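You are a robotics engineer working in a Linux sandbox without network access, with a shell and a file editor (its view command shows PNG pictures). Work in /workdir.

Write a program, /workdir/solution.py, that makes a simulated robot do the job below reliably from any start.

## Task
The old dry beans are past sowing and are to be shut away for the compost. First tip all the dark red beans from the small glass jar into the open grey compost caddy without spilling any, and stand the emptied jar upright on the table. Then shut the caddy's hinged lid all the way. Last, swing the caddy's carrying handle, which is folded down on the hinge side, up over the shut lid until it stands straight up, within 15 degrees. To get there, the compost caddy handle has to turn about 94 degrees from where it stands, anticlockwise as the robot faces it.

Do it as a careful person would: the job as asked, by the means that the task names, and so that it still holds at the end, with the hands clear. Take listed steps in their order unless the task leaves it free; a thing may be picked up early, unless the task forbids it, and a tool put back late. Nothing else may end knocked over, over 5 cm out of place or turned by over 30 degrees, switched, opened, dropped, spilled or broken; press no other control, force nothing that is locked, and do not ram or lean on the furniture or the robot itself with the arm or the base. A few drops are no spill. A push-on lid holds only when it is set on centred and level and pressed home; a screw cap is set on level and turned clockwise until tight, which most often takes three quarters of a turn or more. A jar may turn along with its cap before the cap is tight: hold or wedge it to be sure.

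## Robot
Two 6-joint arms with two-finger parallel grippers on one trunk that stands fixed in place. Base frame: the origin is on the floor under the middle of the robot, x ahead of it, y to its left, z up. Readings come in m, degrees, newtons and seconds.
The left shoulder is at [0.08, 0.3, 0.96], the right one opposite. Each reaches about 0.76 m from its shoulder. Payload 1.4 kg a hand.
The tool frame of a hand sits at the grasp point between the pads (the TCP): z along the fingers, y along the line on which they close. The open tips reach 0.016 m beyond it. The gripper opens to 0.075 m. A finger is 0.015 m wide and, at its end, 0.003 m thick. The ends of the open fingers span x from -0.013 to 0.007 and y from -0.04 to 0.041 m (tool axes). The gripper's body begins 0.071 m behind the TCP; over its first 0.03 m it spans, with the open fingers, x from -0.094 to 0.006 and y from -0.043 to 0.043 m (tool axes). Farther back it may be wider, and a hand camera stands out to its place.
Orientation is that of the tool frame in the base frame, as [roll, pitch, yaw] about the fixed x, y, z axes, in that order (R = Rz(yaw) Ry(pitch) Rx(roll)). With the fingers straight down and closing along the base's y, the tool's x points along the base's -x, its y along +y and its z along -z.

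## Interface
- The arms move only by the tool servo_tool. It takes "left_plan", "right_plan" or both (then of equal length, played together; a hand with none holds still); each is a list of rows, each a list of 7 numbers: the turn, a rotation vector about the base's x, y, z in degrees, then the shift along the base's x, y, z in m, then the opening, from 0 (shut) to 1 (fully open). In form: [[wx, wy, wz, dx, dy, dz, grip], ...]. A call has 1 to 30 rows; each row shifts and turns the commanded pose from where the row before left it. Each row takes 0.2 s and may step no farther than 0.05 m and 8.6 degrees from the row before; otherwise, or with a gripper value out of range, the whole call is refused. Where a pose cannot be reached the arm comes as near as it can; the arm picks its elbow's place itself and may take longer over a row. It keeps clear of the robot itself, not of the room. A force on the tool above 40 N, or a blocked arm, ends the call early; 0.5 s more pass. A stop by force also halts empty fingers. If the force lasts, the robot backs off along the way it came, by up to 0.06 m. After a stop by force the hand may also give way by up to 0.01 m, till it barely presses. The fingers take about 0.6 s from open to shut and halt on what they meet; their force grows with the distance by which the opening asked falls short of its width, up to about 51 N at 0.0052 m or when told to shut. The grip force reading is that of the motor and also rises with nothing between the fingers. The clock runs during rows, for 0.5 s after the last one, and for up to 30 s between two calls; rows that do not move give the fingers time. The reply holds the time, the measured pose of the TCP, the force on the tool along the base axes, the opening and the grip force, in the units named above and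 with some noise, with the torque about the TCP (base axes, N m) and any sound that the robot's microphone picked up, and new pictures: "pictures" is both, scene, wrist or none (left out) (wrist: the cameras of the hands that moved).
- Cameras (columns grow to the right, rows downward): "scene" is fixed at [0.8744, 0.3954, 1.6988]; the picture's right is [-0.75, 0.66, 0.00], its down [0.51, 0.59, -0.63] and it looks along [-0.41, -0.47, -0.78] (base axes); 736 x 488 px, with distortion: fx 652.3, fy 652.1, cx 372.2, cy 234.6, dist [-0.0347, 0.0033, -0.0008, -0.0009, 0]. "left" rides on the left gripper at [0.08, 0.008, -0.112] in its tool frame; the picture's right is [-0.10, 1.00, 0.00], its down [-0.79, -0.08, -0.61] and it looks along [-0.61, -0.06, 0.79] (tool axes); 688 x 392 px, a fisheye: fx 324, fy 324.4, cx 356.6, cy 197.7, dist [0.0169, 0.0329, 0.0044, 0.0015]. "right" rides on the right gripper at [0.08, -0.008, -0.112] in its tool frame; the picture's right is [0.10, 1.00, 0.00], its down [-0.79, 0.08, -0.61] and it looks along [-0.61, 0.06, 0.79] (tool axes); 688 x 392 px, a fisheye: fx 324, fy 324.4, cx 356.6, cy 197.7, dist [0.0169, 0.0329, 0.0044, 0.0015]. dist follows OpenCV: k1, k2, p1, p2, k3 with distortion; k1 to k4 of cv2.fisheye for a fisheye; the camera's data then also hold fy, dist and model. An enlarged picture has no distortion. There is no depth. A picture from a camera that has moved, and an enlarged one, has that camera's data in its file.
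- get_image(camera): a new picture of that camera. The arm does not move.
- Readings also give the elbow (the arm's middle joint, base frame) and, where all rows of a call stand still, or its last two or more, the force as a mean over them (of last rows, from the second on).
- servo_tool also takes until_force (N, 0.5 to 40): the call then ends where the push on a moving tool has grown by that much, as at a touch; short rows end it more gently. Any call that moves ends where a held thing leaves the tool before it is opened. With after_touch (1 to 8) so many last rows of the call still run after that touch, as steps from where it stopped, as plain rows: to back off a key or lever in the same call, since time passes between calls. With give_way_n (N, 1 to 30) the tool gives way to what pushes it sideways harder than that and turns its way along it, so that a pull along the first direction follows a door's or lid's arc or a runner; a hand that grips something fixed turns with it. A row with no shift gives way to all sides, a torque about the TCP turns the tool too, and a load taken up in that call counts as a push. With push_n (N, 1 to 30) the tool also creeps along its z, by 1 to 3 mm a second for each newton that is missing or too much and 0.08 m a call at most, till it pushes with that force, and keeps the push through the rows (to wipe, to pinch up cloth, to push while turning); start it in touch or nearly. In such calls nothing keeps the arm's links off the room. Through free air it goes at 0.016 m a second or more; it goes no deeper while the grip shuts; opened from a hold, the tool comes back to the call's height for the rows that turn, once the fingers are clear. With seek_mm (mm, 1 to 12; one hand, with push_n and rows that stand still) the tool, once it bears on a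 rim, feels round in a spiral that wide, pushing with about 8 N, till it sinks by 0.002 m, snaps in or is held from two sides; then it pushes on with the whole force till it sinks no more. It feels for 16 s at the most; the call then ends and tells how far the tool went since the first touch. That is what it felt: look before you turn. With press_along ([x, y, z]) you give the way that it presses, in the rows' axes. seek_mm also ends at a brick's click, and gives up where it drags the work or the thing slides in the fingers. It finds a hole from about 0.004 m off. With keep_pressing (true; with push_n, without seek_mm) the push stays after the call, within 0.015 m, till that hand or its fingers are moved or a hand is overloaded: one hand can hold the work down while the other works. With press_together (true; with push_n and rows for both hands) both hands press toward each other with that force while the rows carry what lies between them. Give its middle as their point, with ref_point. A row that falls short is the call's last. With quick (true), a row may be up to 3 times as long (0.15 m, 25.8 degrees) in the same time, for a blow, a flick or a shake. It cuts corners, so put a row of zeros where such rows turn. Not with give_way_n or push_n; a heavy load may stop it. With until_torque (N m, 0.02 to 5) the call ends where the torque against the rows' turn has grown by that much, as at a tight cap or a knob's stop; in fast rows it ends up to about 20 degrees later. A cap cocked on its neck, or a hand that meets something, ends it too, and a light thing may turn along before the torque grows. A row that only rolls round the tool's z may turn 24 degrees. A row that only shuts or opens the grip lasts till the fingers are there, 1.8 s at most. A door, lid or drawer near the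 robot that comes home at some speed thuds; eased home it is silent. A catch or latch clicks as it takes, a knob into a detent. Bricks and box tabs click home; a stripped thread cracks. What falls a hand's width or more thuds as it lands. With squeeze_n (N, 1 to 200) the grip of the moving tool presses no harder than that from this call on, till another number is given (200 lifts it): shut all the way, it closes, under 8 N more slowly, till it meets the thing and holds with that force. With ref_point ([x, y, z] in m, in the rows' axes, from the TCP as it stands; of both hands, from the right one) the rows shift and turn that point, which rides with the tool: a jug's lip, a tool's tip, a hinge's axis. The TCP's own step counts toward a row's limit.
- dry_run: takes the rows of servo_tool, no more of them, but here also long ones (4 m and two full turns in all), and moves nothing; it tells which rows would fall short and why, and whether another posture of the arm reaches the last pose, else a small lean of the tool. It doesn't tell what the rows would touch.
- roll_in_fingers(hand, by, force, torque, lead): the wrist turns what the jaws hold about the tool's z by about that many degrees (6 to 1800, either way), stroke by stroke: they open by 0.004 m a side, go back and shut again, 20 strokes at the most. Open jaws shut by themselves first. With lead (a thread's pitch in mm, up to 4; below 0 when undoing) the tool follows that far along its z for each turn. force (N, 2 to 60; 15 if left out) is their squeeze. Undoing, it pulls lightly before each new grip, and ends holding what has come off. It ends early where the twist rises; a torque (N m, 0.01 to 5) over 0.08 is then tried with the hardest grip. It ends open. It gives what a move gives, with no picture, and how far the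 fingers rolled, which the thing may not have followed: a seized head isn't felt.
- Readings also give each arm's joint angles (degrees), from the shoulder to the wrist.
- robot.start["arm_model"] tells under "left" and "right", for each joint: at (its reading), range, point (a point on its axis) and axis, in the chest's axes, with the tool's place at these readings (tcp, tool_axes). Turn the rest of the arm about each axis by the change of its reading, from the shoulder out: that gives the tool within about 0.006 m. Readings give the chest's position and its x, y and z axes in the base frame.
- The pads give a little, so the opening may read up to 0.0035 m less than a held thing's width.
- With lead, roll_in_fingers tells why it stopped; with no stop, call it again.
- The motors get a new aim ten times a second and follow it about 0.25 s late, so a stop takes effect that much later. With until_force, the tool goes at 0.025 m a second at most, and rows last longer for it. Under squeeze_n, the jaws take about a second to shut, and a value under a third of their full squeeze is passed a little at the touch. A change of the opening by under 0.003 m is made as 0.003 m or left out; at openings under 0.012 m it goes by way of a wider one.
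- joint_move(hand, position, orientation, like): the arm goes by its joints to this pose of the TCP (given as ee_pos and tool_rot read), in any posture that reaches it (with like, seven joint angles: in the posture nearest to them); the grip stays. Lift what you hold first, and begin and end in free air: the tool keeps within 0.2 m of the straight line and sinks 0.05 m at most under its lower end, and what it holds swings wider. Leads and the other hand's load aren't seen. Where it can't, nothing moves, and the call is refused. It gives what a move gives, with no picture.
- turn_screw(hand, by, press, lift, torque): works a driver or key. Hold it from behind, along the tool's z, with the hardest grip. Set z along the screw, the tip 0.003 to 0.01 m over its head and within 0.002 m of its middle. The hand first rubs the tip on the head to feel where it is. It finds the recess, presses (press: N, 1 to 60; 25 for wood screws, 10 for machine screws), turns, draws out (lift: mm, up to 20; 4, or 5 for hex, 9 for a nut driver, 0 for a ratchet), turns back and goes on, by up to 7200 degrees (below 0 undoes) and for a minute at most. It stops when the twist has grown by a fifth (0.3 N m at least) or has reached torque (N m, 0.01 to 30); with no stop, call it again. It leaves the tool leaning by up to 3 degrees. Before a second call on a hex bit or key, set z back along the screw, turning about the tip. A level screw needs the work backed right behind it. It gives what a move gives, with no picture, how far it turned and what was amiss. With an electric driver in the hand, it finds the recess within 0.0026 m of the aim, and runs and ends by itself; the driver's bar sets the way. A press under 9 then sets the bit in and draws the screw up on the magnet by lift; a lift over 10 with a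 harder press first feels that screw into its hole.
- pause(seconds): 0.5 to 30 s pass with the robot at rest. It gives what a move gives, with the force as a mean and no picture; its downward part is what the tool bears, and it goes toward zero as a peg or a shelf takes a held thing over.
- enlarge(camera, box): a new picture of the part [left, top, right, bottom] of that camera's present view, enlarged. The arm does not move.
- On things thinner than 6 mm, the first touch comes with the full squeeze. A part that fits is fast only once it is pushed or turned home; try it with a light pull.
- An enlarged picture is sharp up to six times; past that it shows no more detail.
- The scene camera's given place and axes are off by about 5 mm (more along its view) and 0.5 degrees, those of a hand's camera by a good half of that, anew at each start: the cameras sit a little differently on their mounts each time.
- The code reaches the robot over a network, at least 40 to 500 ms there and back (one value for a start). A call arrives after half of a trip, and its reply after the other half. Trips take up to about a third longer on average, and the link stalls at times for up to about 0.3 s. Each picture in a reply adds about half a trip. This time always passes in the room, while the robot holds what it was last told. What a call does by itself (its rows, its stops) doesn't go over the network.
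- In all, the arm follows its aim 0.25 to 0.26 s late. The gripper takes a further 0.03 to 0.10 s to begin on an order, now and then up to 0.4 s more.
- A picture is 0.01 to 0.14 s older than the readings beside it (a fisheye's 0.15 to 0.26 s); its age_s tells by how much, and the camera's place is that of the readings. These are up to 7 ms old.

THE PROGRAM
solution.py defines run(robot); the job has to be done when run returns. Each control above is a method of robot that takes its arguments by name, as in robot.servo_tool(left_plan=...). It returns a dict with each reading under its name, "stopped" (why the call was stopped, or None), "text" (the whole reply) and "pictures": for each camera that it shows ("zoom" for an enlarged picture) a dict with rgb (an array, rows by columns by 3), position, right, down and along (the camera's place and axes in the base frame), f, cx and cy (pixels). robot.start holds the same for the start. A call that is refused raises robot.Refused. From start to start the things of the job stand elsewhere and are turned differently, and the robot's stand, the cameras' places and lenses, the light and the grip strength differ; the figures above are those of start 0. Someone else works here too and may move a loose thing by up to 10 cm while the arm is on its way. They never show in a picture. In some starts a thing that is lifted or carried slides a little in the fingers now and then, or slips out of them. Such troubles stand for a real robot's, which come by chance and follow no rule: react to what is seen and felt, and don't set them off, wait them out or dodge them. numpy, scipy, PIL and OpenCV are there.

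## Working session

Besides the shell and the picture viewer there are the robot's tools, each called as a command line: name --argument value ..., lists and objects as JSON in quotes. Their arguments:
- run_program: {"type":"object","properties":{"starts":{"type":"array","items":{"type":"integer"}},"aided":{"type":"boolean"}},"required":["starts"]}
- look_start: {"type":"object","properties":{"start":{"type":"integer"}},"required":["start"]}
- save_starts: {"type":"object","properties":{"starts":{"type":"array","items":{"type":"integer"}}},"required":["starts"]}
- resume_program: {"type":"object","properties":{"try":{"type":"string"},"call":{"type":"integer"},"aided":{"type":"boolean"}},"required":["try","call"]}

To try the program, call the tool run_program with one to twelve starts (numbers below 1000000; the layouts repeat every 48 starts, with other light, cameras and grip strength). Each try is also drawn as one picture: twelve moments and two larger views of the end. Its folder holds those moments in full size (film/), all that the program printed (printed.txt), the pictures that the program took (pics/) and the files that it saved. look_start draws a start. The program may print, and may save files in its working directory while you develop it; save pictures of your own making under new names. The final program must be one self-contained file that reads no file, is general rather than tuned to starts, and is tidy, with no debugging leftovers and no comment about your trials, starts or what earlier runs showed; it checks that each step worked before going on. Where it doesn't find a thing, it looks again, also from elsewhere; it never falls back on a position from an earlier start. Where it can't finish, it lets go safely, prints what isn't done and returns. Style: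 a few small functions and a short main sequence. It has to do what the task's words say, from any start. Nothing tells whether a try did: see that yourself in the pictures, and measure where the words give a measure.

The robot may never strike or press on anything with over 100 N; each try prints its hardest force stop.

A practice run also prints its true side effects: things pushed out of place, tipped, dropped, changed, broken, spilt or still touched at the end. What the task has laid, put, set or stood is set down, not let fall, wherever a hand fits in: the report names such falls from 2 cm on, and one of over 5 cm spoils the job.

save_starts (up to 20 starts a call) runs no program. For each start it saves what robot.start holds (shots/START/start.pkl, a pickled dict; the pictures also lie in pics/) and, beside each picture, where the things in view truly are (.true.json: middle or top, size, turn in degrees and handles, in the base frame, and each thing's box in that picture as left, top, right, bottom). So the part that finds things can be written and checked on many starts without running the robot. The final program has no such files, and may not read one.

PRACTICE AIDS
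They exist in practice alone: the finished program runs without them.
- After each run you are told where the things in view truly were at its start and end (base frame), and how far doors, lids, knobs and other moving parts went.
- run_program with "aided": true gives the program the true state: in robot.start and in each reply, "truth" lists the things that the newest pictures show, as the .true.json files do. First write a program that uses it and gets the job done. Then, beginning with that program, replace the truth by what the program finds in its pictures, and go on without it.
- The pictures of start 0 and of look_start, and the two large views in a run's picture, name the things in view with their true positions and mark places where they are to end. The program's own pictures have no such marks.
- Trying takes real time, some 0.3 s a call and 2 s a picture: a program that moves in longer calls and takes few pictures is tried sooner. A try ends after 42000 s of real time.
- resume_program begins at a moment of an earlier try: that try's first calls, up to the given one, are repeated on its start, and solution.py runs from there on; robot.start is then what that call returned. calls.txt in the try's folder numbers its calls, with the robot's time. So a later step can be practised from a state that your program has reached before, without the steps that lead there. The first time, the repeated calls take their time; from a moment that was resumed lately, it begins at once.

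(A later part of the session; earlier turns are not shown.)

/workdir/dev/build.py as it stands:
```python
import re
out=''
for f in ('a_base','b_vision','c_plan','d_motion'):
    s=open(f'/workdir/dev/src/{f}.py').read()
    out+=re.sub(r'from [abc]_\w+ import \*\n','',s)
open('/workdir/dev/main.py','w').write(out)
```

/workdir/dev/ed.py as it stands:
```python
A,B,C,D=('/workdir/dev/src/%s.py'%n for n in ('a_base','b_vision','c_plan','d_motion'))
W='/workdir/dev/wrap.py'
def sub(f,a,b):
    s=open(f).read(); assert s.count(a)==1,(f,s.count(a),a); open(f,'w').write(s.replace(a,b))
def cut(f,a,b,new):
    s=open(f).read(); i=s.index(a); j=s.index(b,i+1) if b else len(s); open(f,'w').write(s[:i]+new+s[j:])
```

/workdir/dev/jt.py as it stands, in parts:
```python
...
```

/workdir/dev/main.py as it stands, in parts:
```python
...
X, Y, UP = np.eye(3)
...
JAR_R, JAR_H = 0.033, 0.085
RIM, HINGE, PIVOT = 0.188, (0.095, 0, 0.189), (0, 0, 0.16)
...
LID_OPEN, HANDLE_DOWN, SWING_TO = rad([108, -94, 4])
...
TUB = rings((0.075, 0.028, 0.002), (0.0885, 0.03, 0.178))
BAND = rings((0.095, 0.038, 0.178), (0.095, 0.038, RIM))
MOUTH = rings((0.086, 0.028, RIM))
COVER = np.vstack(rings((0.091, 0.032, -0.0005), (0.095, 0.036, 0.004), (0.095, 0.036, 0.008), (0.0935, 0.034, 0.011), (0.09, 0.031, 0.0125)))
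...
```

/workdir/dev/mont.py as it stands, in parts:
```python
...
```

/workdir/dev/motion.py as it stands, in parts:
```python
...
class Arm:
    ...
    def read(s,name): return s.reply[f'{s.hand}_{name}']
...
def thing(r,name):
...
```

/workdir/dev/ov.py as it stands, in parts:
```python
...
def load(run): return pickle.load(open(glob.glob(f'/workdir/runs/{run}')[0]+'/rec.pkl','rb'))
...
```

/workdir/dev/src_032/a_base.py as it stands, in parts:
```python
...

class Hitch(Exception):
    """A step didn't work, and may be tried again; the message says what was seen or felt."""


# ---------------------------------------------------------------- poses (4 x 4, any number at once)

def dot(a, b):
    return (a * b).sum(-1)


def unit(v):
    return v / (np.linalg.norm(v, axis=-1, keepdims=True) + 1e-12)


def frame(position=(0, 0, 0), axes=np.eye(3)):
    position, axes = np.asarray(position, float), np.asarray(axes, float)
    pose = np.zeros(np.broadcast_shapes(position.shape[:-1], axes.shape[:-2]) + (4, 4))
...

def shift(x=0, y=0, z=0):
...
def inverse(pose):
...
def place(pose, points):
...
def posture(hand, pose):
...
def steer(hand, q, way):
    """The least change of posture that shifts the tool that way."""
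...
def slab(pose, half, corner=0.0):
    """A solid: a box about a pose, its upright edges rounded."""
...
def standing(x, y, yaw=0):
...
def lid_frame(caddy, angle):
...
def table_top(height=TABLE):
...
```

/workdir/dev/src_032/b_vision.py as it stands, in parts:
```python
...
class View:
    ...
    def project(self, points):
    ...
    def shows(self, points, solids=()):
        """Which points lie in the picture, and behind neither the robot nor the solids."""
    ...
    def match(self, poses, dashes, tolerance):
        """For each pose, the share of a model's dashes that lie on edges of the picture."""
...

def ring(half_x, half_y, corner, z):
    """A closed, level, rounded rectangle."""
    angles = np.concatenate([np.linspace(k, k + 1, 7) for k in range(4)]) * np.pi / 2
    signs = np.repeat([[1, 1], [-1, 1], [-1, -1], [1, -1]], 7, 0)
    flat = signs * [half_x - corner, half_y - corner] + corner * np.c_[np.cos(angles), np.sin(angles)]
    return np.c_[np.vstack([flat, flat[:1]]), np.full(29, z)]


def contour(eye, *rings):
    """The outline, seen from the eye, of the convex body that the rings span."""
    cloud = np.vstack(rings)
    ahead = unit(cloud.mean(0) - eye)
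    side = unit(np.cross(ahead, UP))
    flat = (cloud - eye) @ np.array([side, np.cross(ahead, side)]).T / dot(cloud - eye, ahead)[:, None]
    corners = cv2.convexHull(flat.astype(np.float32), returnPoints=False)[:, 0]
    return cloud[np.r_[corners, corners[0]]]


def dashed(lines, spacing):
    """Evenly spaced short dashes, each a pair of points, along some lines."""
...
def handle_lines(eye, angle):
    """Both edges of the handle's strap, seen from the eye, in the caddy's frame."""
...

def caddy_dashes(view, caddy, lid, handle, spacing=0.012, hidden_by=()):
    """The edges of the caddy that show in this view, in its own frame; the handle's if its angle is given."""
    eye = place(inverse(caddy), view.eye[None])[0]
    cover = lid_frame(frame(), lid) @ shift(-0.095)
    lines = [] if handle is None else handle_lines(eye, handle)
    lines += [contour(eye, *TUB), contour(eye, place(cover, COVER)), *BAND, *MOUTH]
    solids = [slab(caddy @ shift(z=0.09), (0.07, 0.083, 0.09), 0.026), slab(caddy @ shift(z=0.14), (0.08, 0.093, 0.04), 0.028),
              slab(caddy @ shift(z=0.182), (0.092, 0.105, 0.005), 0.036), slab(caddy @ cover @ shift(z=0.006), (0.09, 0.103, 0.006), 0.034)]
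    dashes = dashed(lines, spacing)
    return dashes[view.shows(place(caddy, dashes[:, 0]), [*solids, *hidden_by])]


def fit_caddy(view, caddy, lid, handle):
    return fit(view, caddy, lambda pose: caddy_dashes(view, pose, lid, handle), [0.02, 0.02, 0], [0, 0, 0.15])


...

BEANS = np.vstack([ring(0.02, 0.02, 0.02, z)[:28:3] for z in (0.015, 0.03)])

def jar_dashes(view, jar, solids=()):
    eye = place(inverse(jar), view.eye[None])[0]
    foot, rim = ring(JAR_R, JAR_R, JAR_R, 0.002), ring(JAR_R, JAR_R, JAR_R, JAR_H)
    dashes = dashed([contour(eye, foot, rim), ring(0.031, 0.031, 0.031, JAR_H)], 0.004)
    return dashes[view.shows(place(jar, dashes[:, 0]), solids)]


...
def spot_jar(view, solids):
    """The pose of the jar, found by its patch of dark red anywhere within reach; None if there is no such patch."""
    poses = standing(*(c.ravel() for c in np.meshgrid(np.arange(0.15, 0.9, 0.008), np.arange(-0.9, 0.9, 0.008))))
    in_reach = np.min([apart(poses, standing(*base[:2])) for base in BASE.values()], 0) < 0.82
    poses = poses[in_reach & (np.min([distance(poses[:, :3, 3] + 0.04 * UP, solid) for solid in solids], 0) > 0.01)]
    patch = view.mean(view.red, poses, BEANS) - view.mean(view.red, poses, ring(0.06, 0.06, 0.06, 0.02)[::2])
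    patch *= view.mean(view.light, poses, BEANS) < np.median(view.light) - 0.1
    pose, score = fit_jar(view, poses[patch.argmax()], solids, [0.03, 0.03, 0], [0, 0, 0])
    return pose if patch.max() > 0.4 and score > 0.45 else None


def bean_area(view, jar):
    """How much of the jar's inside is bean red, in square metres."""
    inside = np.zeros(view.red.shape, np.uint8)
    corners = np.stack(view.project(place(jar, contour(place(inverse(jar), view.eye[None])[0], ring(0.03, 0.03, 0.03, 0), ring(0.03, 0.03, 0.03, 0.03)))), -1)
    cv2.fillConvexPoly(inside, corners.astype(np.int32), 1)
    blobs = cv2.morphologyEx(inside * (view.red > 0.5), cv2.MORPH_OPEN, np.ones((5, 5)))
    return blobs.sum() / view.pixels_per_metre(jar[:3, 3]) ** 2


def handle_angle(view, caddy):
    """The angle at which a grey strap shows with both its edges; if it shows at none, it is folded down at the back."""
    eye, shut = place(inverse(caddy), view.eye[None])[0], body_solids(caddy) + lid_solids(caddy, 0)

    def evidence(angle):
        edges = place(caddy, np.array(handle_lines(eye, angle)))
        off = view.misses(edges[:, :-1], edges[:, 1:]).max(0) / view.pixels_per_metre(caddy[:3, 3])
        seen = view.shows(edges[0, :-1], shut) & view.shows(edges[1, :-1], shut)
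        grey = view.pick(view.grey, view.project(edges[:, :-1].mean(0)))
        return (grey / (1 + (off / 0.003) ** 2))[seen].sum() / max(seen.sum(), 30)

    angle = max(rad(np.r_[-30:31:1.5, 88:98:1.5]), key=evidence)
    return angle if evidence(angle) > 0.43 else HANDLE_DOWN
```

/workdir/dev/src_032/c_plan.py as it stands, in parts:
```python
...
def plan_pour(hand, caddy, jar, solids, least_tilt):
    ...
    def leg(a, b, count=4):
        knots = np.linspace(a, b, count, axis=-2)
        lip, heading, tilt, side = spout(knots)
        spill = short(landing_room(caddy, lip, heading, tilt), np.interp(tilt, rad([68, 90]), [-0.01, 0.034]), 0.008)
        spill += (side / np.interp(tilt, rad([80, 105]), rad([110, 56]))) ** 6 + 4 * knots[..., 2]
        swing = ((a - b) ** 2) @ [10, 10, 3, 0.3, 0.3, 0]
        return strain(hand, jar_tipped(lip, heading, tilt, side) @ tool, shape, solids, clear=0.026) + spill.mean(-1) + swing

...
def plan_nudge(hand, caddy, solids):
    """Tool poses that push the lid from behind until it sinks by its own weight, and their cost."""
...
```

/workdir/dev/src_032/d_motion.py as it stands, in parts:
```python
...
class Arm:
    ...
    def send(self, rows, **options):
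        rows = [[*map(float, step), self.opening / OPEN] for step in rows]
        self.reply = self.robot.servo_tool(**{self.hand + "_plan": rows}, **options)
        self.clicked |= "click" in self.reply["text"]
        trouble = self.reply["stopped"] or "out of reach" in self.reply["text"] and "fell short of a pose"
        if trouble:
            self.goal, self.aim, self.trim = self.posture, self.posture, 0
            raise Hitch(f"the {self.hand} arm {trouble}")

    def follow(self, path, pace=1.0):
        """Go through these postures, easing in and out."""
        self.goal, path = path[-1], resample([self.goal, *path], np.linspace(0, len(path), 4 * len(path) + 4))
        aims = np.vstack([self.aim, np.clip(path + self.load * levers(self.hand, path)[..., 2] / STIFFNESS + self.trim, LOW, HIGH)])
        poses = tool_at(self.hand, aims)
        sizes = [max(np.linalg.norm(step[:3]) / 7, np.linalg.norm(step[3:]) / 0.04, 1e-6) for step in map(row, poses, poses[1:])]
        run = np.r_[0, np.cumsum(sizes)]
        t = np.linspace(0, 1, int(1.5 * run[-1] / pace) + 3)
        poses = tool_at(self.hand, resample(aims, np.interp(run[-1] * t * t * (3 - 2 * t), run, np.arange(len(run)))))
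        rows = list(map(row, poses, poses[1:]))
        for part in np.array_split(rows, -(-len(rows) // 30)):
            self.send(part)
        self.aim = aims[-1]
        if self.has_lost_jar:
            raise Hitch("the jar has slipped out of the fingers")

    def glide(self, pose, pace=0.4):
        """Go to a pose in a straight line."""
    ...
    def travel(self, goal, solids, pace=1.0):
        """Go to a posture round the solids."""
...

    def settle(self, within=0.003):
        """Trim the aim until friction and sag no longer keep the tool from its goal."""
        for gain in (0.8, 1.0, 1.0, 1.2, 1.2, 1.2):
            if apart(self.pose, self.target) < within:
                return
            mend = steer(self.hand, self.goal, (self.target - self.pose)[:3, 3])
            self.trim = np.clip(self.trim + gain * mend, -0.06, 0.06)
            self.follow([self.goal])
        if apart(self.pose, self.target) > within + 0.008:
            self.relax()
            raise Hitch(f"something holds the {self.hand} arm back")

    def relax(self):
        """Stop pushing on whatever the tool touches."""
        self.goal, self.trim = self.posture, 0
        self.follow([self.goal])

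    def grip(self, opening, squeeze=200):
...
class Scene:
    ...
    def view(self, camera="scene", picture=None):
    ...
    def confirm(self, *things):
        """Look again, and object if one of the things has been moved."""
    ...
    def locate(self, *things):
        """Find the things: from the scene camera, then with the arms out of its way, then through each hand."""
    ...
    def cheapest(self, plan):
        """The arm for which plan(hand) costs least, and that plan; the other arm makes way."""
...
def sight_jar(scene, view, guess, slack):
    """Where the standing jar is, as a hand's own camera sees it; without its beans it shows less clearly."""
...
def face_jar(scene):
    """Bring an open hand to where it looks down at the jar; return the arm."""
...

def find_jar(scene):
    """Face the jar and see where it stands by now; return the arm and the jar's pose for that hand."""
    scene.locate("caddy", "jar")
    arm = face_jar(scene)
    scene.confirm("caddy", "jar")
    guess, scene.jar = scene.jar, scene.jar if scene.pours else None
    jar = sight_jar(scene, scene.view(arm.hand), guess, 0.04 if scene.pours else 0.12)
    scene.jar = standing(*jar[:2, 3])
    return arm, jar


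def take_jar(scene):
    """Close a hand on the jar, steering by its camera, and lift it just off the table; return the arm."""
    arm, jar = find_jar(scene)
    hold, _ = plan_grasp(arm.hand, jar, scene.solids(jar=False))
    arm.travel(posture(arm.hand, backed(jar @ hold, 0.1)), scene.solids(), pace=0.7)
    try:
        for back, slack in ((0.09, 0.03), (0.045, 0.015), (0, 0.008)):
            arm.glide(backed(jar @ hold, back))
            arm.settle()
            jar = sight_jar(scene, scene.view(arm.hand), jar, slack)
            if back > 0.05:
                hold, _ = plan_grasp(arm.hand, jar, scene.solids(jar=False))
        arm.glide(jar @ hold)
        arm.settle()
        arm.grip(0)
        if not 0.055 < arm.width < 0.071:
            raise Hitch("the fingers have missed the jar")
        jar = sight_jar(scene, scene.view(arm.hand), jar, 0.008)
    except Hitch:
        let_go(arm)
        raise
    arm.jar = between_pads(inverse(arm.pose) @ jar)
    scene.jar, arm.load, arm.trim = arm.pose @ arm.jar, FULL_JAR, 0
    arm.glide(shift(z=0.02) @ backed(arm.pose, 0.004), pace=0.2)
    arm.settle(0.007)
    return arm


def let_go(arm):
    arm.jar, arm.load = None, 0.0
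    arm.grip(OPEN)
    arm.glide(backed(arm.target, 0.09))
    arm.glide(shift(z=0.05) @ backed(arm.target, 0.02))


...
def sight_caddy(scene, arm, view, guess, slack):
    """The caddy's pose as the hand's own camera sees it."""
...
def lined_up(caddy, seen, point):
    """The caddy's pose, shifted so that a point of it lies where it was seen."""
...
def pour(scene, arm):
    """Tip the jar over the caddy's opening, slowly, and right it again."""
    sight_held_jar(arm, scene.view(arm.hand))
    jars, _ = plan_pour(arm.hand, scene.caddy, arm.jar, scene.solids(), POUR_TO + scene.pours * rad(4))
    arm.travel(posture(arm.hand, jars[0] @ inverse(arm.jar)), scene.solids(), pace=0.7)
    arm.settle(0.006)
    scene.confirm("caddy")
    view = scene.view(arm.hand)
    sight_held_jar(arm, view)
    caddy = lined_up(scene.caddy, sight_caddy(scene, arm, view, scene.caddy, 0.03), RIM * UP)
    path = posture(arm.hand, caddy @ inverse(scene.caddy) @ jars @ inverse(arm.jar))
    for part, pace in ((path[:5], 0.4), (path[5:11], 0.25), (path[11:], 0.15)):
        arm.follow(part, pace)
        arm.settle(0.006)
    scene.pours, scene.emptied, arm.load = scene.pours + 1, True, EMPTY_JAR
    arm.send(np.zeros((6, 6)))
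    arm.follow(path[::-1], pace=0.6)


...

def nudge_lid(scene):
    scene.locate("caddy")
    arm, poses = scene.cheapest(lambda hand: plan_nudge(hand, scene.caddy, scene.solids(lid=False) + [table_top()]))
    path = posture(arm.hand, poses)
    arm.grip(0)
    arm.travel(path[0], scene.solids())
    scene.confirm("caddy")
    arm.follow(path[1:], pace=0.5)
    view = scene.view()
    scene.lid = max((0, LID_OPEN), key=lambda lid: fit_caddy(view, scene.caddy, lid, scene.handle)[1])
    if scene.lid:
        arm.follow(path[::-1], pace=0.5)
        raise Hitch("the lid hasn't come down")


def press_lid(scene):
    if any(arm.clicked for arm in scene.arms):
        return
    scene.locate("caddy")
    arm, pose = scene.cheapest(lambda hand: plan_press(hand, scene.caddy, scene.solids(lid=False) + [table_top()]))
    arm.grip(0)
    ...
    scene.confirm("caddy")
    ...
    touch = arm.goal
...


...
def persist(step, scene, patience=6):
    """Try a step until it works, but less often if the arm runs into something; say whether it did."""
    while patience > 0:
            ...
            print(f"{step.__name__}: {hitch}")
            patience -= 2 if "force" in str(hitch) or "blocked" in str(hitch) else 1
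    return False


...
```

```bash
cd /workdir/dev; cat > /tmp/e1.py <<'EOF'
from ed import *
# hitches weigh differently
cut(A,'class Hitch(Exception):','# ---------------------------------------------------------------- poses','''class Hitch(Exception):
    """A step didn't work, and may be tried again; the message says what was seen or felt."""
    weight = 1.0


class Bump(Hitch):
    """The arm has run into something, which is not to be risked often."""
    weight = 2.0


class Slip(Hitch):
    """The jar has left the fingers, and only has to be taken again."""
    weight = 0.4


''')
sub(D,'''            raise Hitch(f"the {self.hand} arm {trouble}")
''','''            kind = Slip if self.has_lost_jar else Bump if "force" in trouble or "blocked" in trouble else Hitch
            raise kind(f"the {self.hand} arm {trouble}")
''')
sub(D,'raise Hitch("the jar has slipped out of the fingers")','raise Slip("the jar has slipped out of the fingers")')
sub(D,'''            patience -= 2 if "force" in str(hitch) or "blocked" in str(hitch) else 1
''','''            patience -= getattr(hitch, "weight", 1)
''')
sub(D,'"""Try a step until it works, but less often if the arm runs into something; say whether it did."""','"""Try a step until it works or its hitches have used up the patience; say whether it worked."""')
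sub(D,'''        arm.jar, arm.load = None, 0.0
        arm.glide(shift(z=0.04) @ arm.target)
''','''        arm.jar, arm.load = None, 0.0
        arm.grip(0.015)
        arm.glide(shift(z=0.04) @ arm.target)
''')
# the pour's correction
sub(D,'''    caddy = lined_up(scene.caddy, sight_caddy(scene, arm, view, scene.caddy, 0.03), RIM * UP)
    path = posture(arm.hand, caddy @ inverse(scene.caddy) @ jars @ inverse(arm.jar))
    for part, pace in ((path[:5], 0.4), (path[5:11], 0.25), (path[11:], 0.15)):
        arm.follow(part, pace)
        arm.settle(0.006)
''','''    seen = lined_up(scene.caddy, sight_caddy(scene, arm, view, scene.caddy, 0.03), RIM * UP)
    x, y, z = 0.7 * (seen - scene.caddy)[:3, 3]  # The hand sees only part of the rim, and its depth poorly.
    path = posture(arm.hand, shift(x, y, max(z, 0) + 0.005) @ jars @ inverse(arm.jar))
    for part, pace in ((path[:5], 0.4), (path[5:11], 0.25), (path[11:], 0.15)):
        arm.follow(part, pace)
        arm.settle(0.006, downward=False)
''')
cut(D,'    def settle(self, within=0.003):','    def relax(self):','''    def lag(self, downward):
        """The way from the tool to its goal, without what leads down unless that is wanted."""
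        way = (self.target - self.pose)[:3, 3]
        return way if downward else way - min(way[2], 0) * UP

    def settle(self, within=0.003, downward=True):
        """Trim the aim until friction and sag no longer keep the tool from its goal."""
        for gain in (0.8, 1.0, 1.0, 1.2, 1.2, 1.2):
            if np.linalg.norm(self.lag(downward)) < within:
                return
            self.trim = np.clip(self.trim + gain * steer(self.hand, self.goal, self.lag(downward)), -0.06, 0.06)
            self.follow([self.goal])
        if np.linalg.norm(self.lag(downward)) > within + 0.008:
            self.relax()
            raise Bump(f"something holds the {self.hand} arm back")

''')
sub(C,'shape, solids, clear=0.026)','shape, solids, clear=0.032)')
# is the lid down?
sub(B,'''def handle_angle(view, caddy):''','''def lid_is_down(view, caddy):
    """Whether the caddy matches better with its lid down, and no outline of the raised lid shows."""
    (_, down), (pose, raised) = (fit_caddy(view, caddy, lid, HANDLE_DOWN) for lid in (0, LID_OPEN))
    outline = dashed([lid_outline(eye_in(view, pose), LID_OPEN)], 0.006)
    outline = outline[(outline[:, 0, 2] > RIM + 0.03) & view.shows(place(pose, outline[:, 0]))]
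    return down > max(raised, 0.3) and view.match(pose, outline, 0.002) < 0.23


def handle_angle(view, caddy):''')
cut(B,'def caddy_dashes(','def fit_caddy(','''def lid_outline(eye, angle):
    return contour(eye, place(lid_frame(frame(), angle) @ shift(-0.095), COVER))


def caddy_dashes(view, caddy, lid, handle, spacing=0.012, hidden_by=()):
    """The edges of the caddy that show in this view, in its own frame; the handle's if its angle is given."""
    eye = eye_in(view, caddy)
    lines = [contour(eye, *TUB), lid_outline(eye, lid), *BAND, *MOUTH]
    dashes = dashed(lines if handle is None else lines + handle_lines(eye, handle), spacing)
    inner = [slab(caddy @ shift(z=0.09), (0.07, 0.083, 0.09), 0.026),
             slab(caddy @ shift(z=0.14), (0.08, 0.093, 0.04), 0.028),
             slab(caddy @ shift(z=0.182), (0.092, 0.105, 0.005), 0.036),
             slab(lid_frame(caddy, lid) @ shift(-0.095, 0, 0.006), (0.09, 0.103, 0.006), 0.034)]
    return dashes[view.shows(place(caddy, dashes[:, 0]), [*inner, *hidden_by])]


''')
sub(B,'''def ring(half_x''','''def eye_in(view, pose):
    """The camera's place in the frame of a thing."""
    return place(inverse(pose), view.eye[None])[0]


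def ring(half_x''')
sub(B,'''    eye = place(inverse(jar), view.eye[None])[0]
    foot, rim = ring(JAR_R, JAR_R, JAR_R, 0.002), ring(JAR_R, JAR_R, JAR_R, JAR_H)
    dashes = dashed([contour(eye, foot, rim), ring(0.031, 0.031, 0.031, JAR_H)], 0.004)
''','''    outline = contour(eye_in(view, jar), circle(JAR_R, 0.002), circle(JAR_R, JAR_H))
    dashes = dashed([outline, circle(0.031, JAR_H)], 0.004)
''')
sub(B,'''def contour(eye, *rings):''','''def circle(radius, z):
    return ring(radius, radius, radius, z)


def contour(eye, *rings):''')
sub(B,'BEANS = np.vstack([ring(0.02, 0.02, 0.02, z)','BEANS = np.vstack([circle(0.02, z)')
sub(B,'ring(0.06, 0.06, 0.06, 0.02)','circle(0.06, 0.02)')
sub(B,'''    corners = np.stack(view.project(place(jar, contour(place(inverse(jar), view.eye[None])[0], ring(0.03, 0.03, 0.03, 0), ring(0.03, 0.03, 0.03, 0.03)))), -1)
    cv2.fillConvexPoly(inside, corners.astype(np.int32), 1)
''','''    outline = place(jar, contour(eye_in(view, jar), circle(0.03, 0), circle(0.03, 0.03)))
    cv2.fillConvexPoly(inside, np.stack(view.project(outline), -1).astype(np.int32), 1)
''')
sub(B,'eye, shut = place(inverse(caddy), view.eye[None])[0], body','eye, shut = eye_in(view, caddy), body')
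cut(D,'def nudge_lid(scene):','def press_lid(scene):','''def lid_has_sunk(scene):
    scene.lid = 0 if lid_is_down(scene.view(), scene.caddy) else LID_OPEN
    return not scene.lid


def nudge_lid(scene):
    """Push the lid from behind until it sinks onto its catch."""
    if lid_has_sunk(scene):
        return
    scene.locate("caddy")
    solids = scene.solids(lid=False) + [table_top()]
    arm, poses = scene.cheapest(lambda hand: plan_nudge(hand, scene.caddy, solids))
    path = posture(arm.hand, poses)
    arm.grip(0)
    arm.travel(path[0], scene.solids())
    scene.confirm("caddy")
    arm.follow(path[1:], pace=0.5)
    if not lid_has_sunk(scene):
        arm.follow(path[::-1], pace=0.5)
        raise Hitch("the lid hasn't come down")


''')
cut(D,'def find_jar(scene):','def take_jar(scene):','''def find_jar(scene):
    """Face the jar and see where it stands by now; return the arm and the jar's pose for that hand."""
    scene.locate("caddy", "jar")
    arm = face_jar(scene)
    scene.confirm("caddy", "jar")
    try:
        jar = sight_jar(scene, scene.view(arm.hand), scene.jar, 0.04 if scene.pours else 0.12)
    except Hitch:
        if not scene.pours:  # With its beans in it, it can be searched for anew.
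            scene.jar = None
        raise
    scene.jar = standing(*jar[:2, 3])
    return arm, jar


''')
EOF
PYTHONPATH=. python /tmp/e1.py && python build.py && grep -n "leaves\|left the tool\|held thing" ../runs/032_start136/log.txt | head -3; grep -n "HITCH\|PRINT" ../runs/032_start136/log.txt | head; sed -n 1,200p ../runs/032_start136/log.txt | grep -n "!" | head
```

```text
30: 63.6    ! 25 ['stopped in row 9 (right hand): the held thing left the tool; the commanded pose is now the measured one']
31: 63.6 HITCH empty_jar the right arm stopped in row 9 (right hand): the held thing left the tool; the commanded pose is now the measured one
32: 63.6 PRINT empty_jar: the right arm stopped in row 9 (right hand): the held thing left the tool; the commanded pose is now the measured one
31: 63.6 HITCH empty_jar the right arm stopped in row 9 (right hand): the held thing left the tool; the commanded pose is now the measured one
32: 63.6 PRINT empty_jar: the right arm stopped in row 9 (right hand): the held thing left the tool; the commanded pose is now the measured one
55:104.8 HITCH empty_jar the right arm stopped in row 5 (right hand): the held thing left the tool; the commanded pose is now the measured one
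56:104.8 PRINT empty_jar: the right arm stopped in row 5 (right hand): the held thing left the tool; the commanded pose is now the measured one
79:142.9 HITCH empty_jar the right arm stopped in row 5 (right hand): the held thing left the tool; the commanded pose is now the measured one
80:142.9 PRINT empty_jar: the right arm stopped in row 5 (right hand): the held thing left the tool; the commanded pose is now the measured one
103:179.4 HITCH empty_jar the right arm stopped in row 5 (right hand): the held thing left the tool; the commanded pose is now the measured one
104:179.4 PRINT empty_jar: the right arm stopped in row 5 (right hand): the held thing left the tool; the commanded pose is now the measured one
126:220.0 HITCH empty_jar the right arm stopped in row 10 (right hand): the held thing left the tool; the commanded pose is now the measured one
127:220.0 PRINT empty_jar: the right arm stopped in row 10 (right hand): the held thing left the tool; the commanded pose is now the measured one
30: 63.6    ! 25 ['stopped in row 9 (right hand): the held thing left the tool; the commanded pose is now the measured one']
54:104.8    ! 48 ['stopped in row 5 (right hand): the held thing left the tool; the commanded pose is now the measured one']
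78:142.9    ! 68 ['stopped in row 5 (right hand): the held thing left the tool; the commanded pose is now the measured one']
102:179.4    ! 90 ['stopped in row 5 (right hand): the held thing left the tool; the commanded pose is now the measured one']
125:220.0    ! 111 ['stopped in row 10 (right hand): the held thing left the tool; the commanded pose is now the measured one']
```

```bash
cd /workdir/dev; sed -n 20,130p ../runs/032_start136/log.txt | grep -v "sight_jar\|plan_grasp\|update" | cut -c1-150; grep -l "left the tool" ../runs/0*/log.txt
```

```text
 46.8    settle [4 1 4] -> [ 1 -1 -1] 1 [-0.1  0.6 -0.5  0.  -0.1 -0. ]
 48.7    settle [ 1 -1 -1] -> [ 1 -1 -1] 0 [-0.1  0.6 -0.5  0.  -0.1 -0. ]
 50.3 grip right 0 -> 0.0682
 53.5    settle [ 1  0 -3] -> [ 1  0 -3] 0 [0. 0. 0. 0. 0. 0.]
 55.3    held jar err [ 4  5 -1] tilt 0 0 w 0.0682
 55.3 held: pitch 22 h 64 d 5 0.97
 55.3 plan_pour 0.9 to 138 side [28. 28. 30. 33. 27.] gap 40
 55.3 route right gap 43 table 28 1.2s
 63.6    ! 25 ['stopped in row 9 (right hand): the held thing left the tool; the commanded pose is now the measured one']
 63.6 HITCH empty_jar the right arm stopped in row 9 (right hand): the held thing left the tool; the commanded pose is now the measured one
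 63.6 PRINT empty_jar: the right arm stopped in row 9 (right hand): the held thing left the tool; the commanded pose is now the measured one
 65.4 == empty_jar call 26
 68.6 grip right 0.075 -> 0.0748
 68.6 route right gap 81 table 151 0.4s
 72.1 route right gap 40 table 42 0.6s
 82.7    settle [0 4 1] -> [0 0 1] 1 [ 0.   0.4 -0.5 -0.  -0.2 -0.1]
 89.5    settle [ 1 -1  2] -> [ 1 -1  2] 0 [ 0.   0.4 -0.5 -0.  -0.2 -0.1]
 94.2    settle [3 0 2] -> [-1  0 -2] 2 [-0.3  0.7 -0.2  0.1 -0.4 -0.1]
 98.4    settle [-2  0 -4] -> [-1  0 -2] 2 [-0.1 -0.2  0.  -0.1 -0.5 -0.1]
 99.9 grip right 0 -> 0.0673
103.1    settle [ 1 -1 -3] -> [ 1 -1 -3] 0 [0. 0. 0. 0. 0. 0.]
104.8    ! 48 ['stopped in row 5 (right hand): the held thing left the tool; the commanded pose is now the measured one']
104.8 HITCH empty_jar the right arm stopped in row 5 (right hand): the held thing left the tool; the commanded pose is now the measured one
104.8 PRINT empty_jar: the right arm stopped in row 5 (right hand): the held thing left the tool; the commanded pose is now the measured one
106.5 == empty_jar call 49
109.7 grip right 0.075 -> 0.0746
109.7 route right gap 67 table 107 0.4s
114.0 route right gap 35 table 35 0.5s
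123.5    settle [-1  3  0] -> [0 0 0] 1 [ 0.   0.3 -0.4 -0.1 -0.2 -0. ]
131.3    settle [ 1 -2  3] -> [ 0 -1  0] 1 [ 0.2  0.4 -0.3  0.  -0.1 -0. ]
133.7    settle [1 1 1] -> [1 1 1] 0 [ 0.2  0.4 -0.3  0.  -0.1 -0. ]
135.4    settle [2 1 0] -> [2 1 0] 0 [ 0.2  0.4 -0.3  0.  -0.1 -0. ]
137.0 grip right 0 -> 0.0675
140.4    settle [ 1 -1 -2] -> [ 1 -1 -2] 0 [0. 0. 0. 0. 0. 0.]
142.9    ! 68 ['stopped in row 5 (right hand): the held thing left the tool; the commanded pose is now the measured one']
142.9 HITCH empty_jar the right arm stopped in row 5 (right hand): the held thing left the tool; the commanded pose is now the measured one
142.9 PRINT empty_jar: the right arm stopped in row 5 (right hand): the held thing left the tool; the commanded pose is now the measured one
144.7 == empty_jar call 69
147.9 grip right 0.075 -> 0.0748
147.9 route right gap 71 table 113 0.5s
151.4 route right gap 40 table 33 0.5s
160.1    settle [-2  2  0] -> [-2  2  0] 0 [0. 0. 0. 0. 0. 0.]
164.3    settle [-1  4  0] -> [ 2 -1  2] 1 [-0.3  0.3 -0.5 -0.   0.1  0. ]
169.2    settle [ 2 -2  4] -> [ 2 -2  1] 2 [-0.4  0.7 -0.   0.2  0.  -0. ]
172.2    settle [ 1 -3 -1] -> [ 0 -1 -2] 1 [-0.2  0.2  0.5  0.2 -0.1 -0. ]
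173.8 grip right 0 -> 0.0667
177.2    settle [ 1 -1  0] -> [ 1 -1  0] 0 [0. 0. 0. 0. 0. 0.]
179.4    ! 90 ['stopped in row 5 (right hand): the held thing left the tool; the commanded pose is now the measured one']
179.4 HITCH empty_jar the right arm stopped in row 5 (right hand): the held thing left the tool; the commanded pose is now the measured one
179.4 PRINT empty_jar: the right arm stopped in row 5 (right hand): the held thing left the tool; the commanded pose is now the measured one
181.2 == empty_jar call 91
184.5 grip right 0.075 -> 0.075
184.5 route right gap 65 table 112 0.7s
188.0 route right gap 41 table 43 0.5s
199.3    settle [ 0  4 -2] -> [ 0  1 -1] 1 [-0.  -0.1 -0.3 -0.1 -0.1 -0. ]
207.9    settle [-5 -3  3] -> [ 0 -1  2] 1 [ 0.5  0.5 -0.6 -0.   0.3  0.1]
212.8    settle [5 1 2] -> [ 1 -1  1] 2 [-0.1  0.6 -0.2  0.1  0.1 -0. ]
214.7    settle [-1  1  1] -> [-1  1  1] 0 [-0.1  0.6 -0.2  0.1  0.1 -0. ]
216.3 grip right 0 -> 0.0684
220.0    ! 111 ['stopped in row 10 (right hand): the held thing left the tool; the commanded pose is now the measured one']
220.0 HITCH empty_jar the right arm stopped in row 10 (right hand): the held thing left the tool; the commanded pose is now the measured one
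220.0 PRINT empty_jar: the right arm stopped in row 10 (right hand): the held thing left the tool; the commanded pose is now the measured one
221.8 == empty_jar call 112
../runs/020_start1/log.txt
../runs/024_start22/log.txt
../runs/024_start25/log.txt
../runs/026_start59/log.txt
../runs/027_start64/log.txt
../runs/027_start66/log.txt
../runs/028_start66/log.txt
../runs/029_start121/log.txt
../runs/032_start136/log.txt
../runs/032_start169/log.txt
../runs/032_start91/log.txt
```

```bash
cd /workdir/dev; cat > g18.py <<'EOF'
from ov import *
import re
np.set_printoptions(precision=0)
for d in sys.argv[1:]:
  d=glob.glob('/workdir/runs/'+d)[0]
  try: C=pickle.load(open(d+'/calls.pkl','rb'))
  except Exception: continue
  for i,c in enumerate(C):
    if 'left the tool' in (c['o'].get('stopped') or '') and c['step']=='empty_jar':
        k=i
        while k>0 and 'squeeze_n' not in C[k]['kw']: k-=1
        h='right' if 'right_plan' in c['kw'] else 'left'
        print(d[-12:],'grip at',C[k]['o']['time_s'],[(x['n'],round(x['o']['time_s']-C[k]['o']['time_s'],1),round(x['o'][h+'_ee_pos'][2]*1e3-C[k]['o'][h+'_ee_pos'][2]*1e3),round(x['o'][h+'_gripper_width']*1e3,1),x['o'][h+'_grip_force']) for x in [C[k]]+C[k+1:i+1][-4:] if x['kind']=='servo_tool'])
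EOF
python g18.py 024_start22 024_start25 026_start59 027_start64 027_start66 028_start66 029_start121 032_start136 032_start169 032_start91
```

```text
/027_start64 grip at 43.2 [(20, 0.0, 0, 66.3, 50.1), (22, 4.0, 15, 66.3, 49.9), (23, 5.9, 48, 66.3, 49.6), (25, 13.4, 167, 0.0, 35.2)]
/028_start66 grip at 97.4 [(63, 0.0, 0, 67.7, 57.8), (65, 2.8, 12, 67.3, 57.6), (66, 3.8, 21, 67.7, 58.6), (67, 6.4, 67, 0.0, 43.8)]
032_start136 grip at 50.3 [(20, 0.0, 0, 68.2, 58.2), (22, 3.2, 18, 68.2, 58.4), (23, 5.0, 52, 68.2, 57.7), (25, 13.3, 112, 0.0, 39.7)]
032_start136 grip at 99.9 [(45, 0.0, 0, 67.3, 58.5), (47, 3.2, 18, 67.3, 57.9), (48, 4.9, 63, 0.0, 44.7)]
032_start136 grip at 137.0 [(65, 0.0, 0, 67.5, 57.4), (67, 3.4, 18, 66.4, 50.7), (68, 5.9, 67, 0.0, 44.4)]
032_start136 grip at 173.8 [(87, 0.0, 0, 66.7, 57.9), (89, 3.4, 20, 66.7, 58.1), (90, 5.6, 64, 0.0, 44.2)]
032_start136 grip at 216.3 [(109, 0.0, 0, 68.4, 58.1), (111, 3.7, 28, 2.9, 57.9)]
/032_start91 grip at 46.5 [(24, 0.0, 0, 65.3, 59.7), (26, 2.9, 12, 65.3, 59.5), (27, 3.9, 17, 65.3, 60.1), (28, 5.9, 71, 0.0, 46.6)]
/032_start91 grip at 117.7 [(70, 0.0, 0, 66.1, 59.8), (72, 3.6, 15, 66.1, 60.0), (73, 5.3, 48, 66.1, 60.2), (75, 25.5, 187, 0.0, 43.6)]
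```

View /workdir/runs/032_start136/film.png

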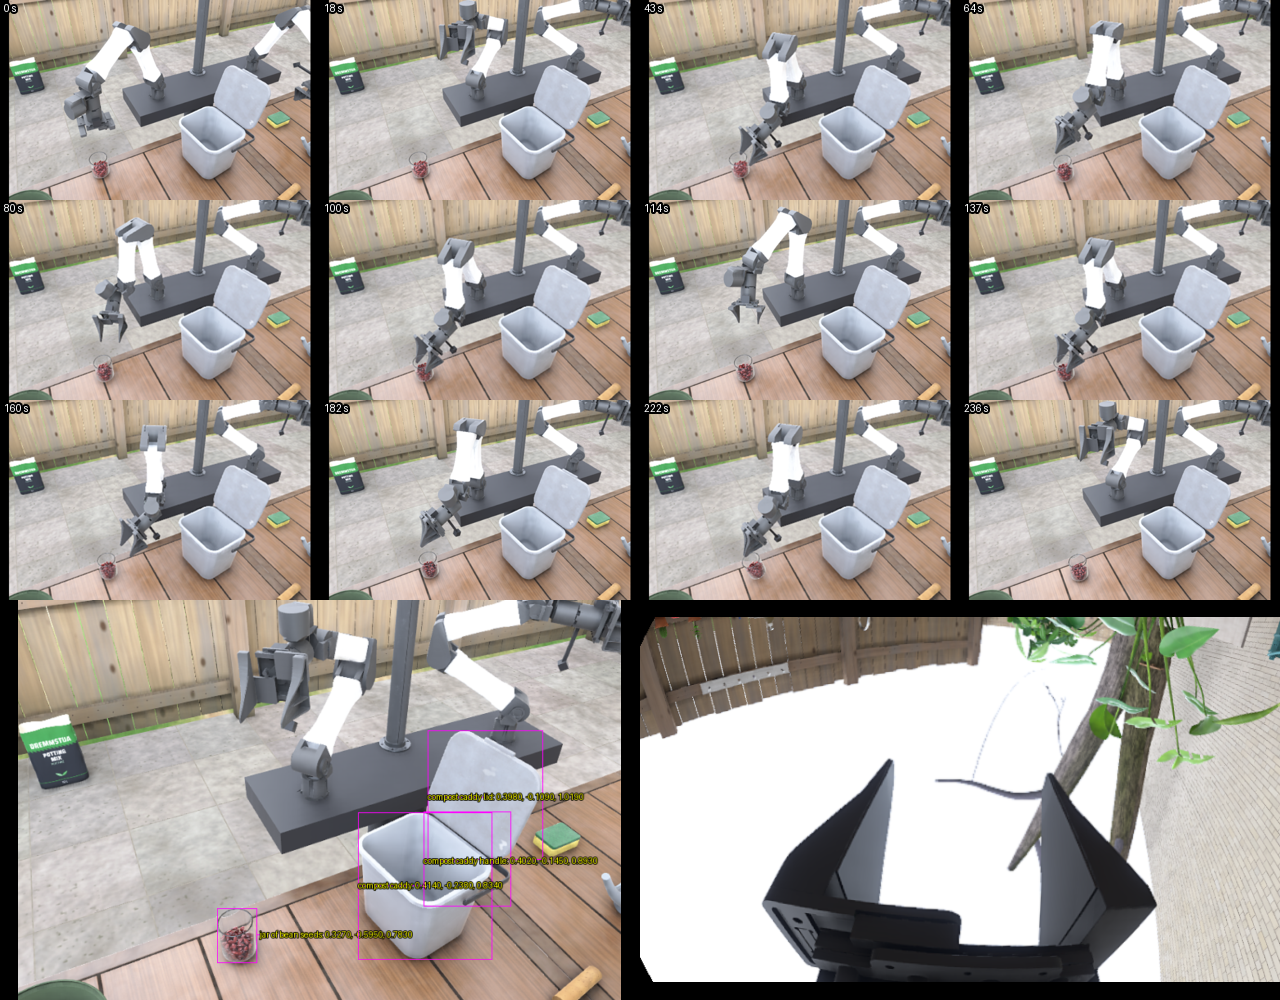

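```bash
cd /workdir/dev; cat > g19.py <<'EOF'
import glob,re
for d in sorted(glob.glob('/workdir/runs/0[23]*_start*')):
    try: L=open(d+'/log.txt').read()
    except Exception: continue
    h=re.findall(r'held: pitch (\S+) h (\S+) d (\S+)',L); n=len(re.findall(r'!.*left the tool',L))
    hs=[int(x[1]) for x in h]; ps=[int(x[0]) for x in h]
    if h and (n or max(hs)-min(hs)>7 or max(ps)-min(ps)>6): print(d[-12:],'slips',n,h)
EOF
python g19.py; python jt.py 032_start136 44 50 86 92 | cut -c1-200
```

```text
/024_start22 slips 1 [('26', '64', '2'), ('35', '67', '1'), ('43', '64', '6')]
/024_start25 slips 2 [('21', '64', '-3'), ('20', '63', '-3'), ('26', '64', '-4')]
/026_start52 slips 0 [('23', '66', '3'), ('21', '65', '-1'), ('29', '64', '2')]
/026_start55 slips 0 [('26', '59', '-2'), ('29', '65', '0'), ('31', '70', '-2')]
/026_start59 slips 1 [('20', '64', '-2'), ('22', '66', '2'), ('22', '68', '1'), ('23', '66', '3')]
/026_start61 slips 0 [('20', '70', '6'), ('14', '60', '-9'), ('18', '70', '4')]
/027_start64 slips 1 [('22', '67', '2'), ('21', '65', '2'), ('22', '64', '3'), ('22', '62', '-1')]
/027_start66 slips 1 [('19', '72', '-12'), ('15', '73', '-14'), ('18', '81', '-18')]
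028_start114 slips 0 [('24', '59', '-12'), ('21', '67', '-12'), ('23', '78', '-7'), ('27', '66', '-11'), ('33', '71', '-15'), ('36', '72', '-4')]
028_start121 slips 0 [('24', '64', '2'), ('20', '63', '-3'), ('32', '64', '-2')]
/028_start76 slips 0 [('20', '62', '-4'), ('18', '63', '-3'), ('28', '64', '-7')]
/028_start78 slips 0 [('27', '63', '2'), ('24', '62', '1'), ('33', '69', '-1')]
/028_start81 slips 0 [('26', '59', '0'), ('29', '60', '-0'), ('30', '67', '1')]
029_start121 slips 1 [('23', '61', '-2'), ('29', '65', '-8'), ('31', '66', '-9')]
/029_start66 slips 0 [('25', '77', '-14'), ('24', '76', '-14'), ('32', '79', '-14')]
/029_start86 slips 0 [('26', '62', '4'), ('17', '62', '-1'), ('21', '64', '3')]
/029_start88 slips 0 [('19', '63', '-5'), ('20', '64', '-4'), ('26', '64', '-5')]
032_start127 slips 0 [('16', '62', '-0'), ('27', '65', '-2'), ('27', '63', '-5')]
032_start136 slips 5 [('22', '64', '5')]
032_start169 slips 1 [('20', '67', '6'), ('21', '67', '7'), ('22', '68', '1')]
/032_start91 slips 2 [('24', '63', '1'), ('23', '67', '6'), ('27', '63', '4'), ('26', '65', '6')]
44 t98.4 servo 2 d [1. 0. 3.] p [ 305. -643.  798.] w74.8 g0 F [ 1. -2. -3.] jar [ 306. -649.  783.] 0 cad [ 414. -238.  834.]  
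45 t99.9 servo 3 d [0. 0. 0.] p [ 304. -643.  798.] w67.3 g58 F [-0. -0.  0.] jar [ 304. -649.  784.] 2 cad [ 414. -238.  834.]  
47 t103.1 servo 9 d [ 5. -3. 32.] p [ 304. -641.  817.] w67.3 g58 F [ 2. -2. -3.] jar [ 302. -648.  801.] 2 cad [ 414. -238.  834.]  
48 t104.8 servo 5 d [-4. 15. 33.] p [ 306. -636.  862.] w0.0 g45 F [-2. -1. -2.] jar [ 305. -645.  783.] 0 cad [ 414. -238.  834.] row 5 (right hand): the held thing left the  
49 t106.5 servo 5 d [-0.  0. 40.] p [ 304. -635.  896.] w0.0 g44 F [ 1. -1. -2.] jar [ 305. -645.  783.] 0 cad [ 414. -238.  834.]  

86 t172.2 servo 2 d [-1.  2.  1.] p [ 301. -636.  801.] w74.8 g0 F [ 1. -1. -3.] jar [ 300. -631.  783.] 0 cad [ 414. -238.  834.]  
87 t173.8 servo 3 d [0. 0. 0.] p [ 301. -636.  801.] w66.7 g58 F [ 2. -2.  0.] jar [ 296. -631.  783.] 0 cad [ 414. -238.  834.]  
89 t177.2 servo 10 d [10. -6. 37.] p [ 301. -633.  822.] w66.7 g58 F [ 2. -2. -6.] jar [ 295. -628.  802.] 0 cad [ 414. -238.  834.]  
90 t179.4 servo 5 d [-3. 15. 33.] p [ 302. -625.  866.] w0.0 g44 F [-0.  1.  0.] jar [ 298. -625.  783.] 0 cad [ 414. -238.  834.] row 5 (right hand): the held thing left the  
91 t181.2 servo 5 d [-0.  0. 40.] p [ 300. -624.  901.] w0.0 g44 F [-0.  0. -2.] jar [ 298. -625.  783.] 0 cad [ 414. -238.  834.]  
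```

```bash
cd /workdir/dev; python jt.py 032_start136 19 26 64 69 108 113 | cut -c1-150; python jt.py 032_start91 23 29 69 76 | cut -c1-150; python - <<'EOF'
import glob,re,collections
T=collections.defaultdict(list)
for d in sorted(glob.glob('/workdir/runs/0[23]*_start*')):
    try: L=open(d+'/log.txt').read()
    except Exception: continue
    s=int(d.split('start')[-1]); g=len(re.findall(r'grip \w+ 0 -> 0.06',L)); n=len(re.findall(r'!.*left the tool',L.split('== nudge')[0]))
    if g: T[s%48].append((s,g,n))
for k in sorted(T):
    if any(x[2] for x in T[k]): print(k,T[k])
print(sum(x[1] for v in T.values() for x in v),sum(x[2] for v in T.values() for x in v),sum(len(v) for v in T.values()))
EOF
```

```text
19 t48.7 servo 2 d [-1. -3.  1.] p [ 284. -659.  800.] w75.0 g0 F [-1.  3.  0.] jar [ 283. -662.  783.] 0 cad [ 414. -238.  834.]  
20 t50.3 servo 3 d [0. 0. 0.] p [ 285. -659.  800.] w68.2 g58 F [0. 2. 0.] jar [ 283. -662.  783.] 0 cad [ 414. -238.  834.]  
22 t53.5 servo 9 d [ 6. -3. 36.] p [ 284. -655.  818.] w68.2 g58 F [-0. -2. -7.] jar [ 280. -659.  800.] 0 cad [ 414. -238.  834.]  
23 t55.3 servo 5 d [-3. 15. 33.] p [ 282. -643.  852.] w68.2 g58 F [ 1. -4. -5.] jar [ 277. -647.  834.] 0 cad [ 414. -238.  834.]  
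25 t63.6 servo 27 d [207. 181. 202.] p [ 332. -650.  911.] w0.0 g40 F [0. 0. 0.] jar [ 306. -648.  783.] 0 cad [ 414. -238.  834.] row 9 (right hand):
26 t65.4 servo 5 d [-0.  0. 40.] p [ 332. -649.  946.] w0.0 g40 F [ 0. -0. -2.] jar [ 306. -648.  783.] 0 cad [ 414. -238.  834.]  

64 t135.4 servo 2 d [-0. -3.  1.] p [ 307. -639.  800.] w74.6 g0 F [-0.  2.  2.] jar [ 306. -646.  783.] 0 cad [ 414. -238.  834.]  
65 t137.0 servo 3 d [0. 0. 0.] p [ 306. -640.  800.] w67.5 g57 F [-1.  3.  1.] jar [ 305. -646.  783.] 2 cad [ 414. -238.  834.]  
67 t140.4 servo 10 d [ 5. -4. 38.] p [ 306. -637.  818.] w66.4 g51 F [ 2. -3. -5.] jar [ 304. -644.  801.] 3 cad [ 414. -238.  834.]  
68 t142.9 servo 5 d [-4. 15. 33.] p [ 305. -630.  867.] w0.0 g44 F [-1. -0. -1.] jar [ 302. -632.  783.] 0 cad [ 414. -238.  834.] row 5 (right hand):
69 t144.7 servo 5 d [-0.  0. 40.] p [ 304. -630.  902.] w0.0 g45 F [-0.  0. -4.] jar [ 302. -632.  783.] 0 cad [ 414. -238.  834.]  

108 t214.7 servo 2 d [ 3. -3. -1.] p [ 308. -628.  800.] w75.0 g0 F [-0.  3.  2.] jar [ 310. -636.  783.] 0 cad [ 414. -238.  834.]  
109 t216.3 servo 3 d [0. 0. 0.] p [ 309. -628.  800.] w68.4 g58 F [-2.  2.  3.] jar [ 309. -637.  783.] 1 cad [ 414. -238.  834.]  
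111 t220.0 servo 10 d [ 6. -3. 39.] p [ 310. -628.  828.] w2.9 g58 F [ 2. -1.  0.] jar [ 342. -622.  787.] 10 cad [ 414. -238.  834.] row 10 (right ha
112 t221.8 servo 5 d [-0.  0. 40.] p [ 301. -619.  848.] w2.9 g58 F [ 0. -0. -6.] jar [ 330. -611.  805.] 13 cad [ 414. -238.  834.]  

23 t45.1 servo 2 d [2. 1. 9.] p [ 756. -210.  817.] w75.0 g0 F [15.  2. -3.] jar [ 742. -209.  783.] 0 cad [653.  40. 834.]  
24 t46.5 servo 3 d [0. 0. 0.] p [ 756. -210.  818.] w65.3 g60 F [ 0.  1. -0.] jar [ 742. -210.  783.] 0 cad [653.  40. 834.]  
26 t49.4 servo 9 d [ 3.  2. 33.] p [ 753. -210.  830.] w65.3 g60 F [ 7.  1. -5.] jar [ 739. -210.  793.] 0 cad [653.  40. 834.]  
27 t50.4 servo 2 d [-1. -0.  7.] p [ 752. -211.  835.] w65.3 g60 F [ 3.  1. -4.] jar [ 737. -211.  799.] 1 cad [653.  40. 834.]  
28 t52.4 servo 5 d [-16.  -2.  32.] p [ 746. -212.  889.] w0.0 g47 F [-2.  0.  0.] jar [ 736. -213.  783.] 0 cad [653.  40. 834.] row 5 (right hand): 
29 t54.0 servo 5 d [-0. -0. 40.] p [ 745. -212.  918.] w0.0 g46 F [ 1. -0. -2.] jar [ 736. -213.  783.] 0 cad [653.  40. 834.]  

69 t116.2 servo 2 d [ 3. -2. -1.] p [ 745. -213.  813.] w75.0 g0 F [-7. -0.  2.] jar [ 737. -213.  783.] 0 cad [653.  40. 834.]  
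70 t117.7 servo 3 d [0. 0. 0.] p [ 745. -213.  812.] w66.1 g60 F [-6.  0.  2.] jar [ 737. -212.  783.] 0 cad [653.  40. 834.]  
72 t121.3 servo 13 d [ 8.  2. 57.] p [ 744. -213.  828.] w66.1 g60 F [ 8.  0. -5.] jar [ 734. -213.  795.] 0 cad [653.  40. 834.]  
73 t123.0 servo 5 d [-16.  -2.  32.] p [ 730. -215.  861.] w66.1 g60 F [11.  3. -6.] jar [ 720. -215.  828.] 0 cad [653.  40. 834.]  
75 t143.2 servo 17 d [-55.  76. 290.] p [ 736. -199.  999.] w0.0 g44 F [0. 0. 0.] jar [ 723. -212.  783.] 0 cad [653.  40. 834.] row 10 (right hand): 
76 t144.9 servo 5 d [-0. -0. 40.] p [ 737. -199. 1029.] w0.0 g44 F [ 4.  1. -2.] jar [ 723. -212.  783.] 0 cad [653.  40. 834.]  

1 [(1, 2, 1), (1, 1, 0), (97, 1, 0)]
11 [(59, 3, 1)]
16 [(64, 2, 1)]
18 [(66, 2, 0), (114, 2, 0), (66, 2, 1), (114, 1, 0), (66, 2, 0)]
25 [(25, 1, 0), (25, 2, 1), (73, 1, 0), (121, 1, 0), (121, 1, 0), (169, 1, 0)]
40 [(88, 1, 0), (136, 5, 5)]
43 [(43, 1, 0), (91, 1, 0), (139, 1, 0), (91, 4, 2)]
114 12 83
```

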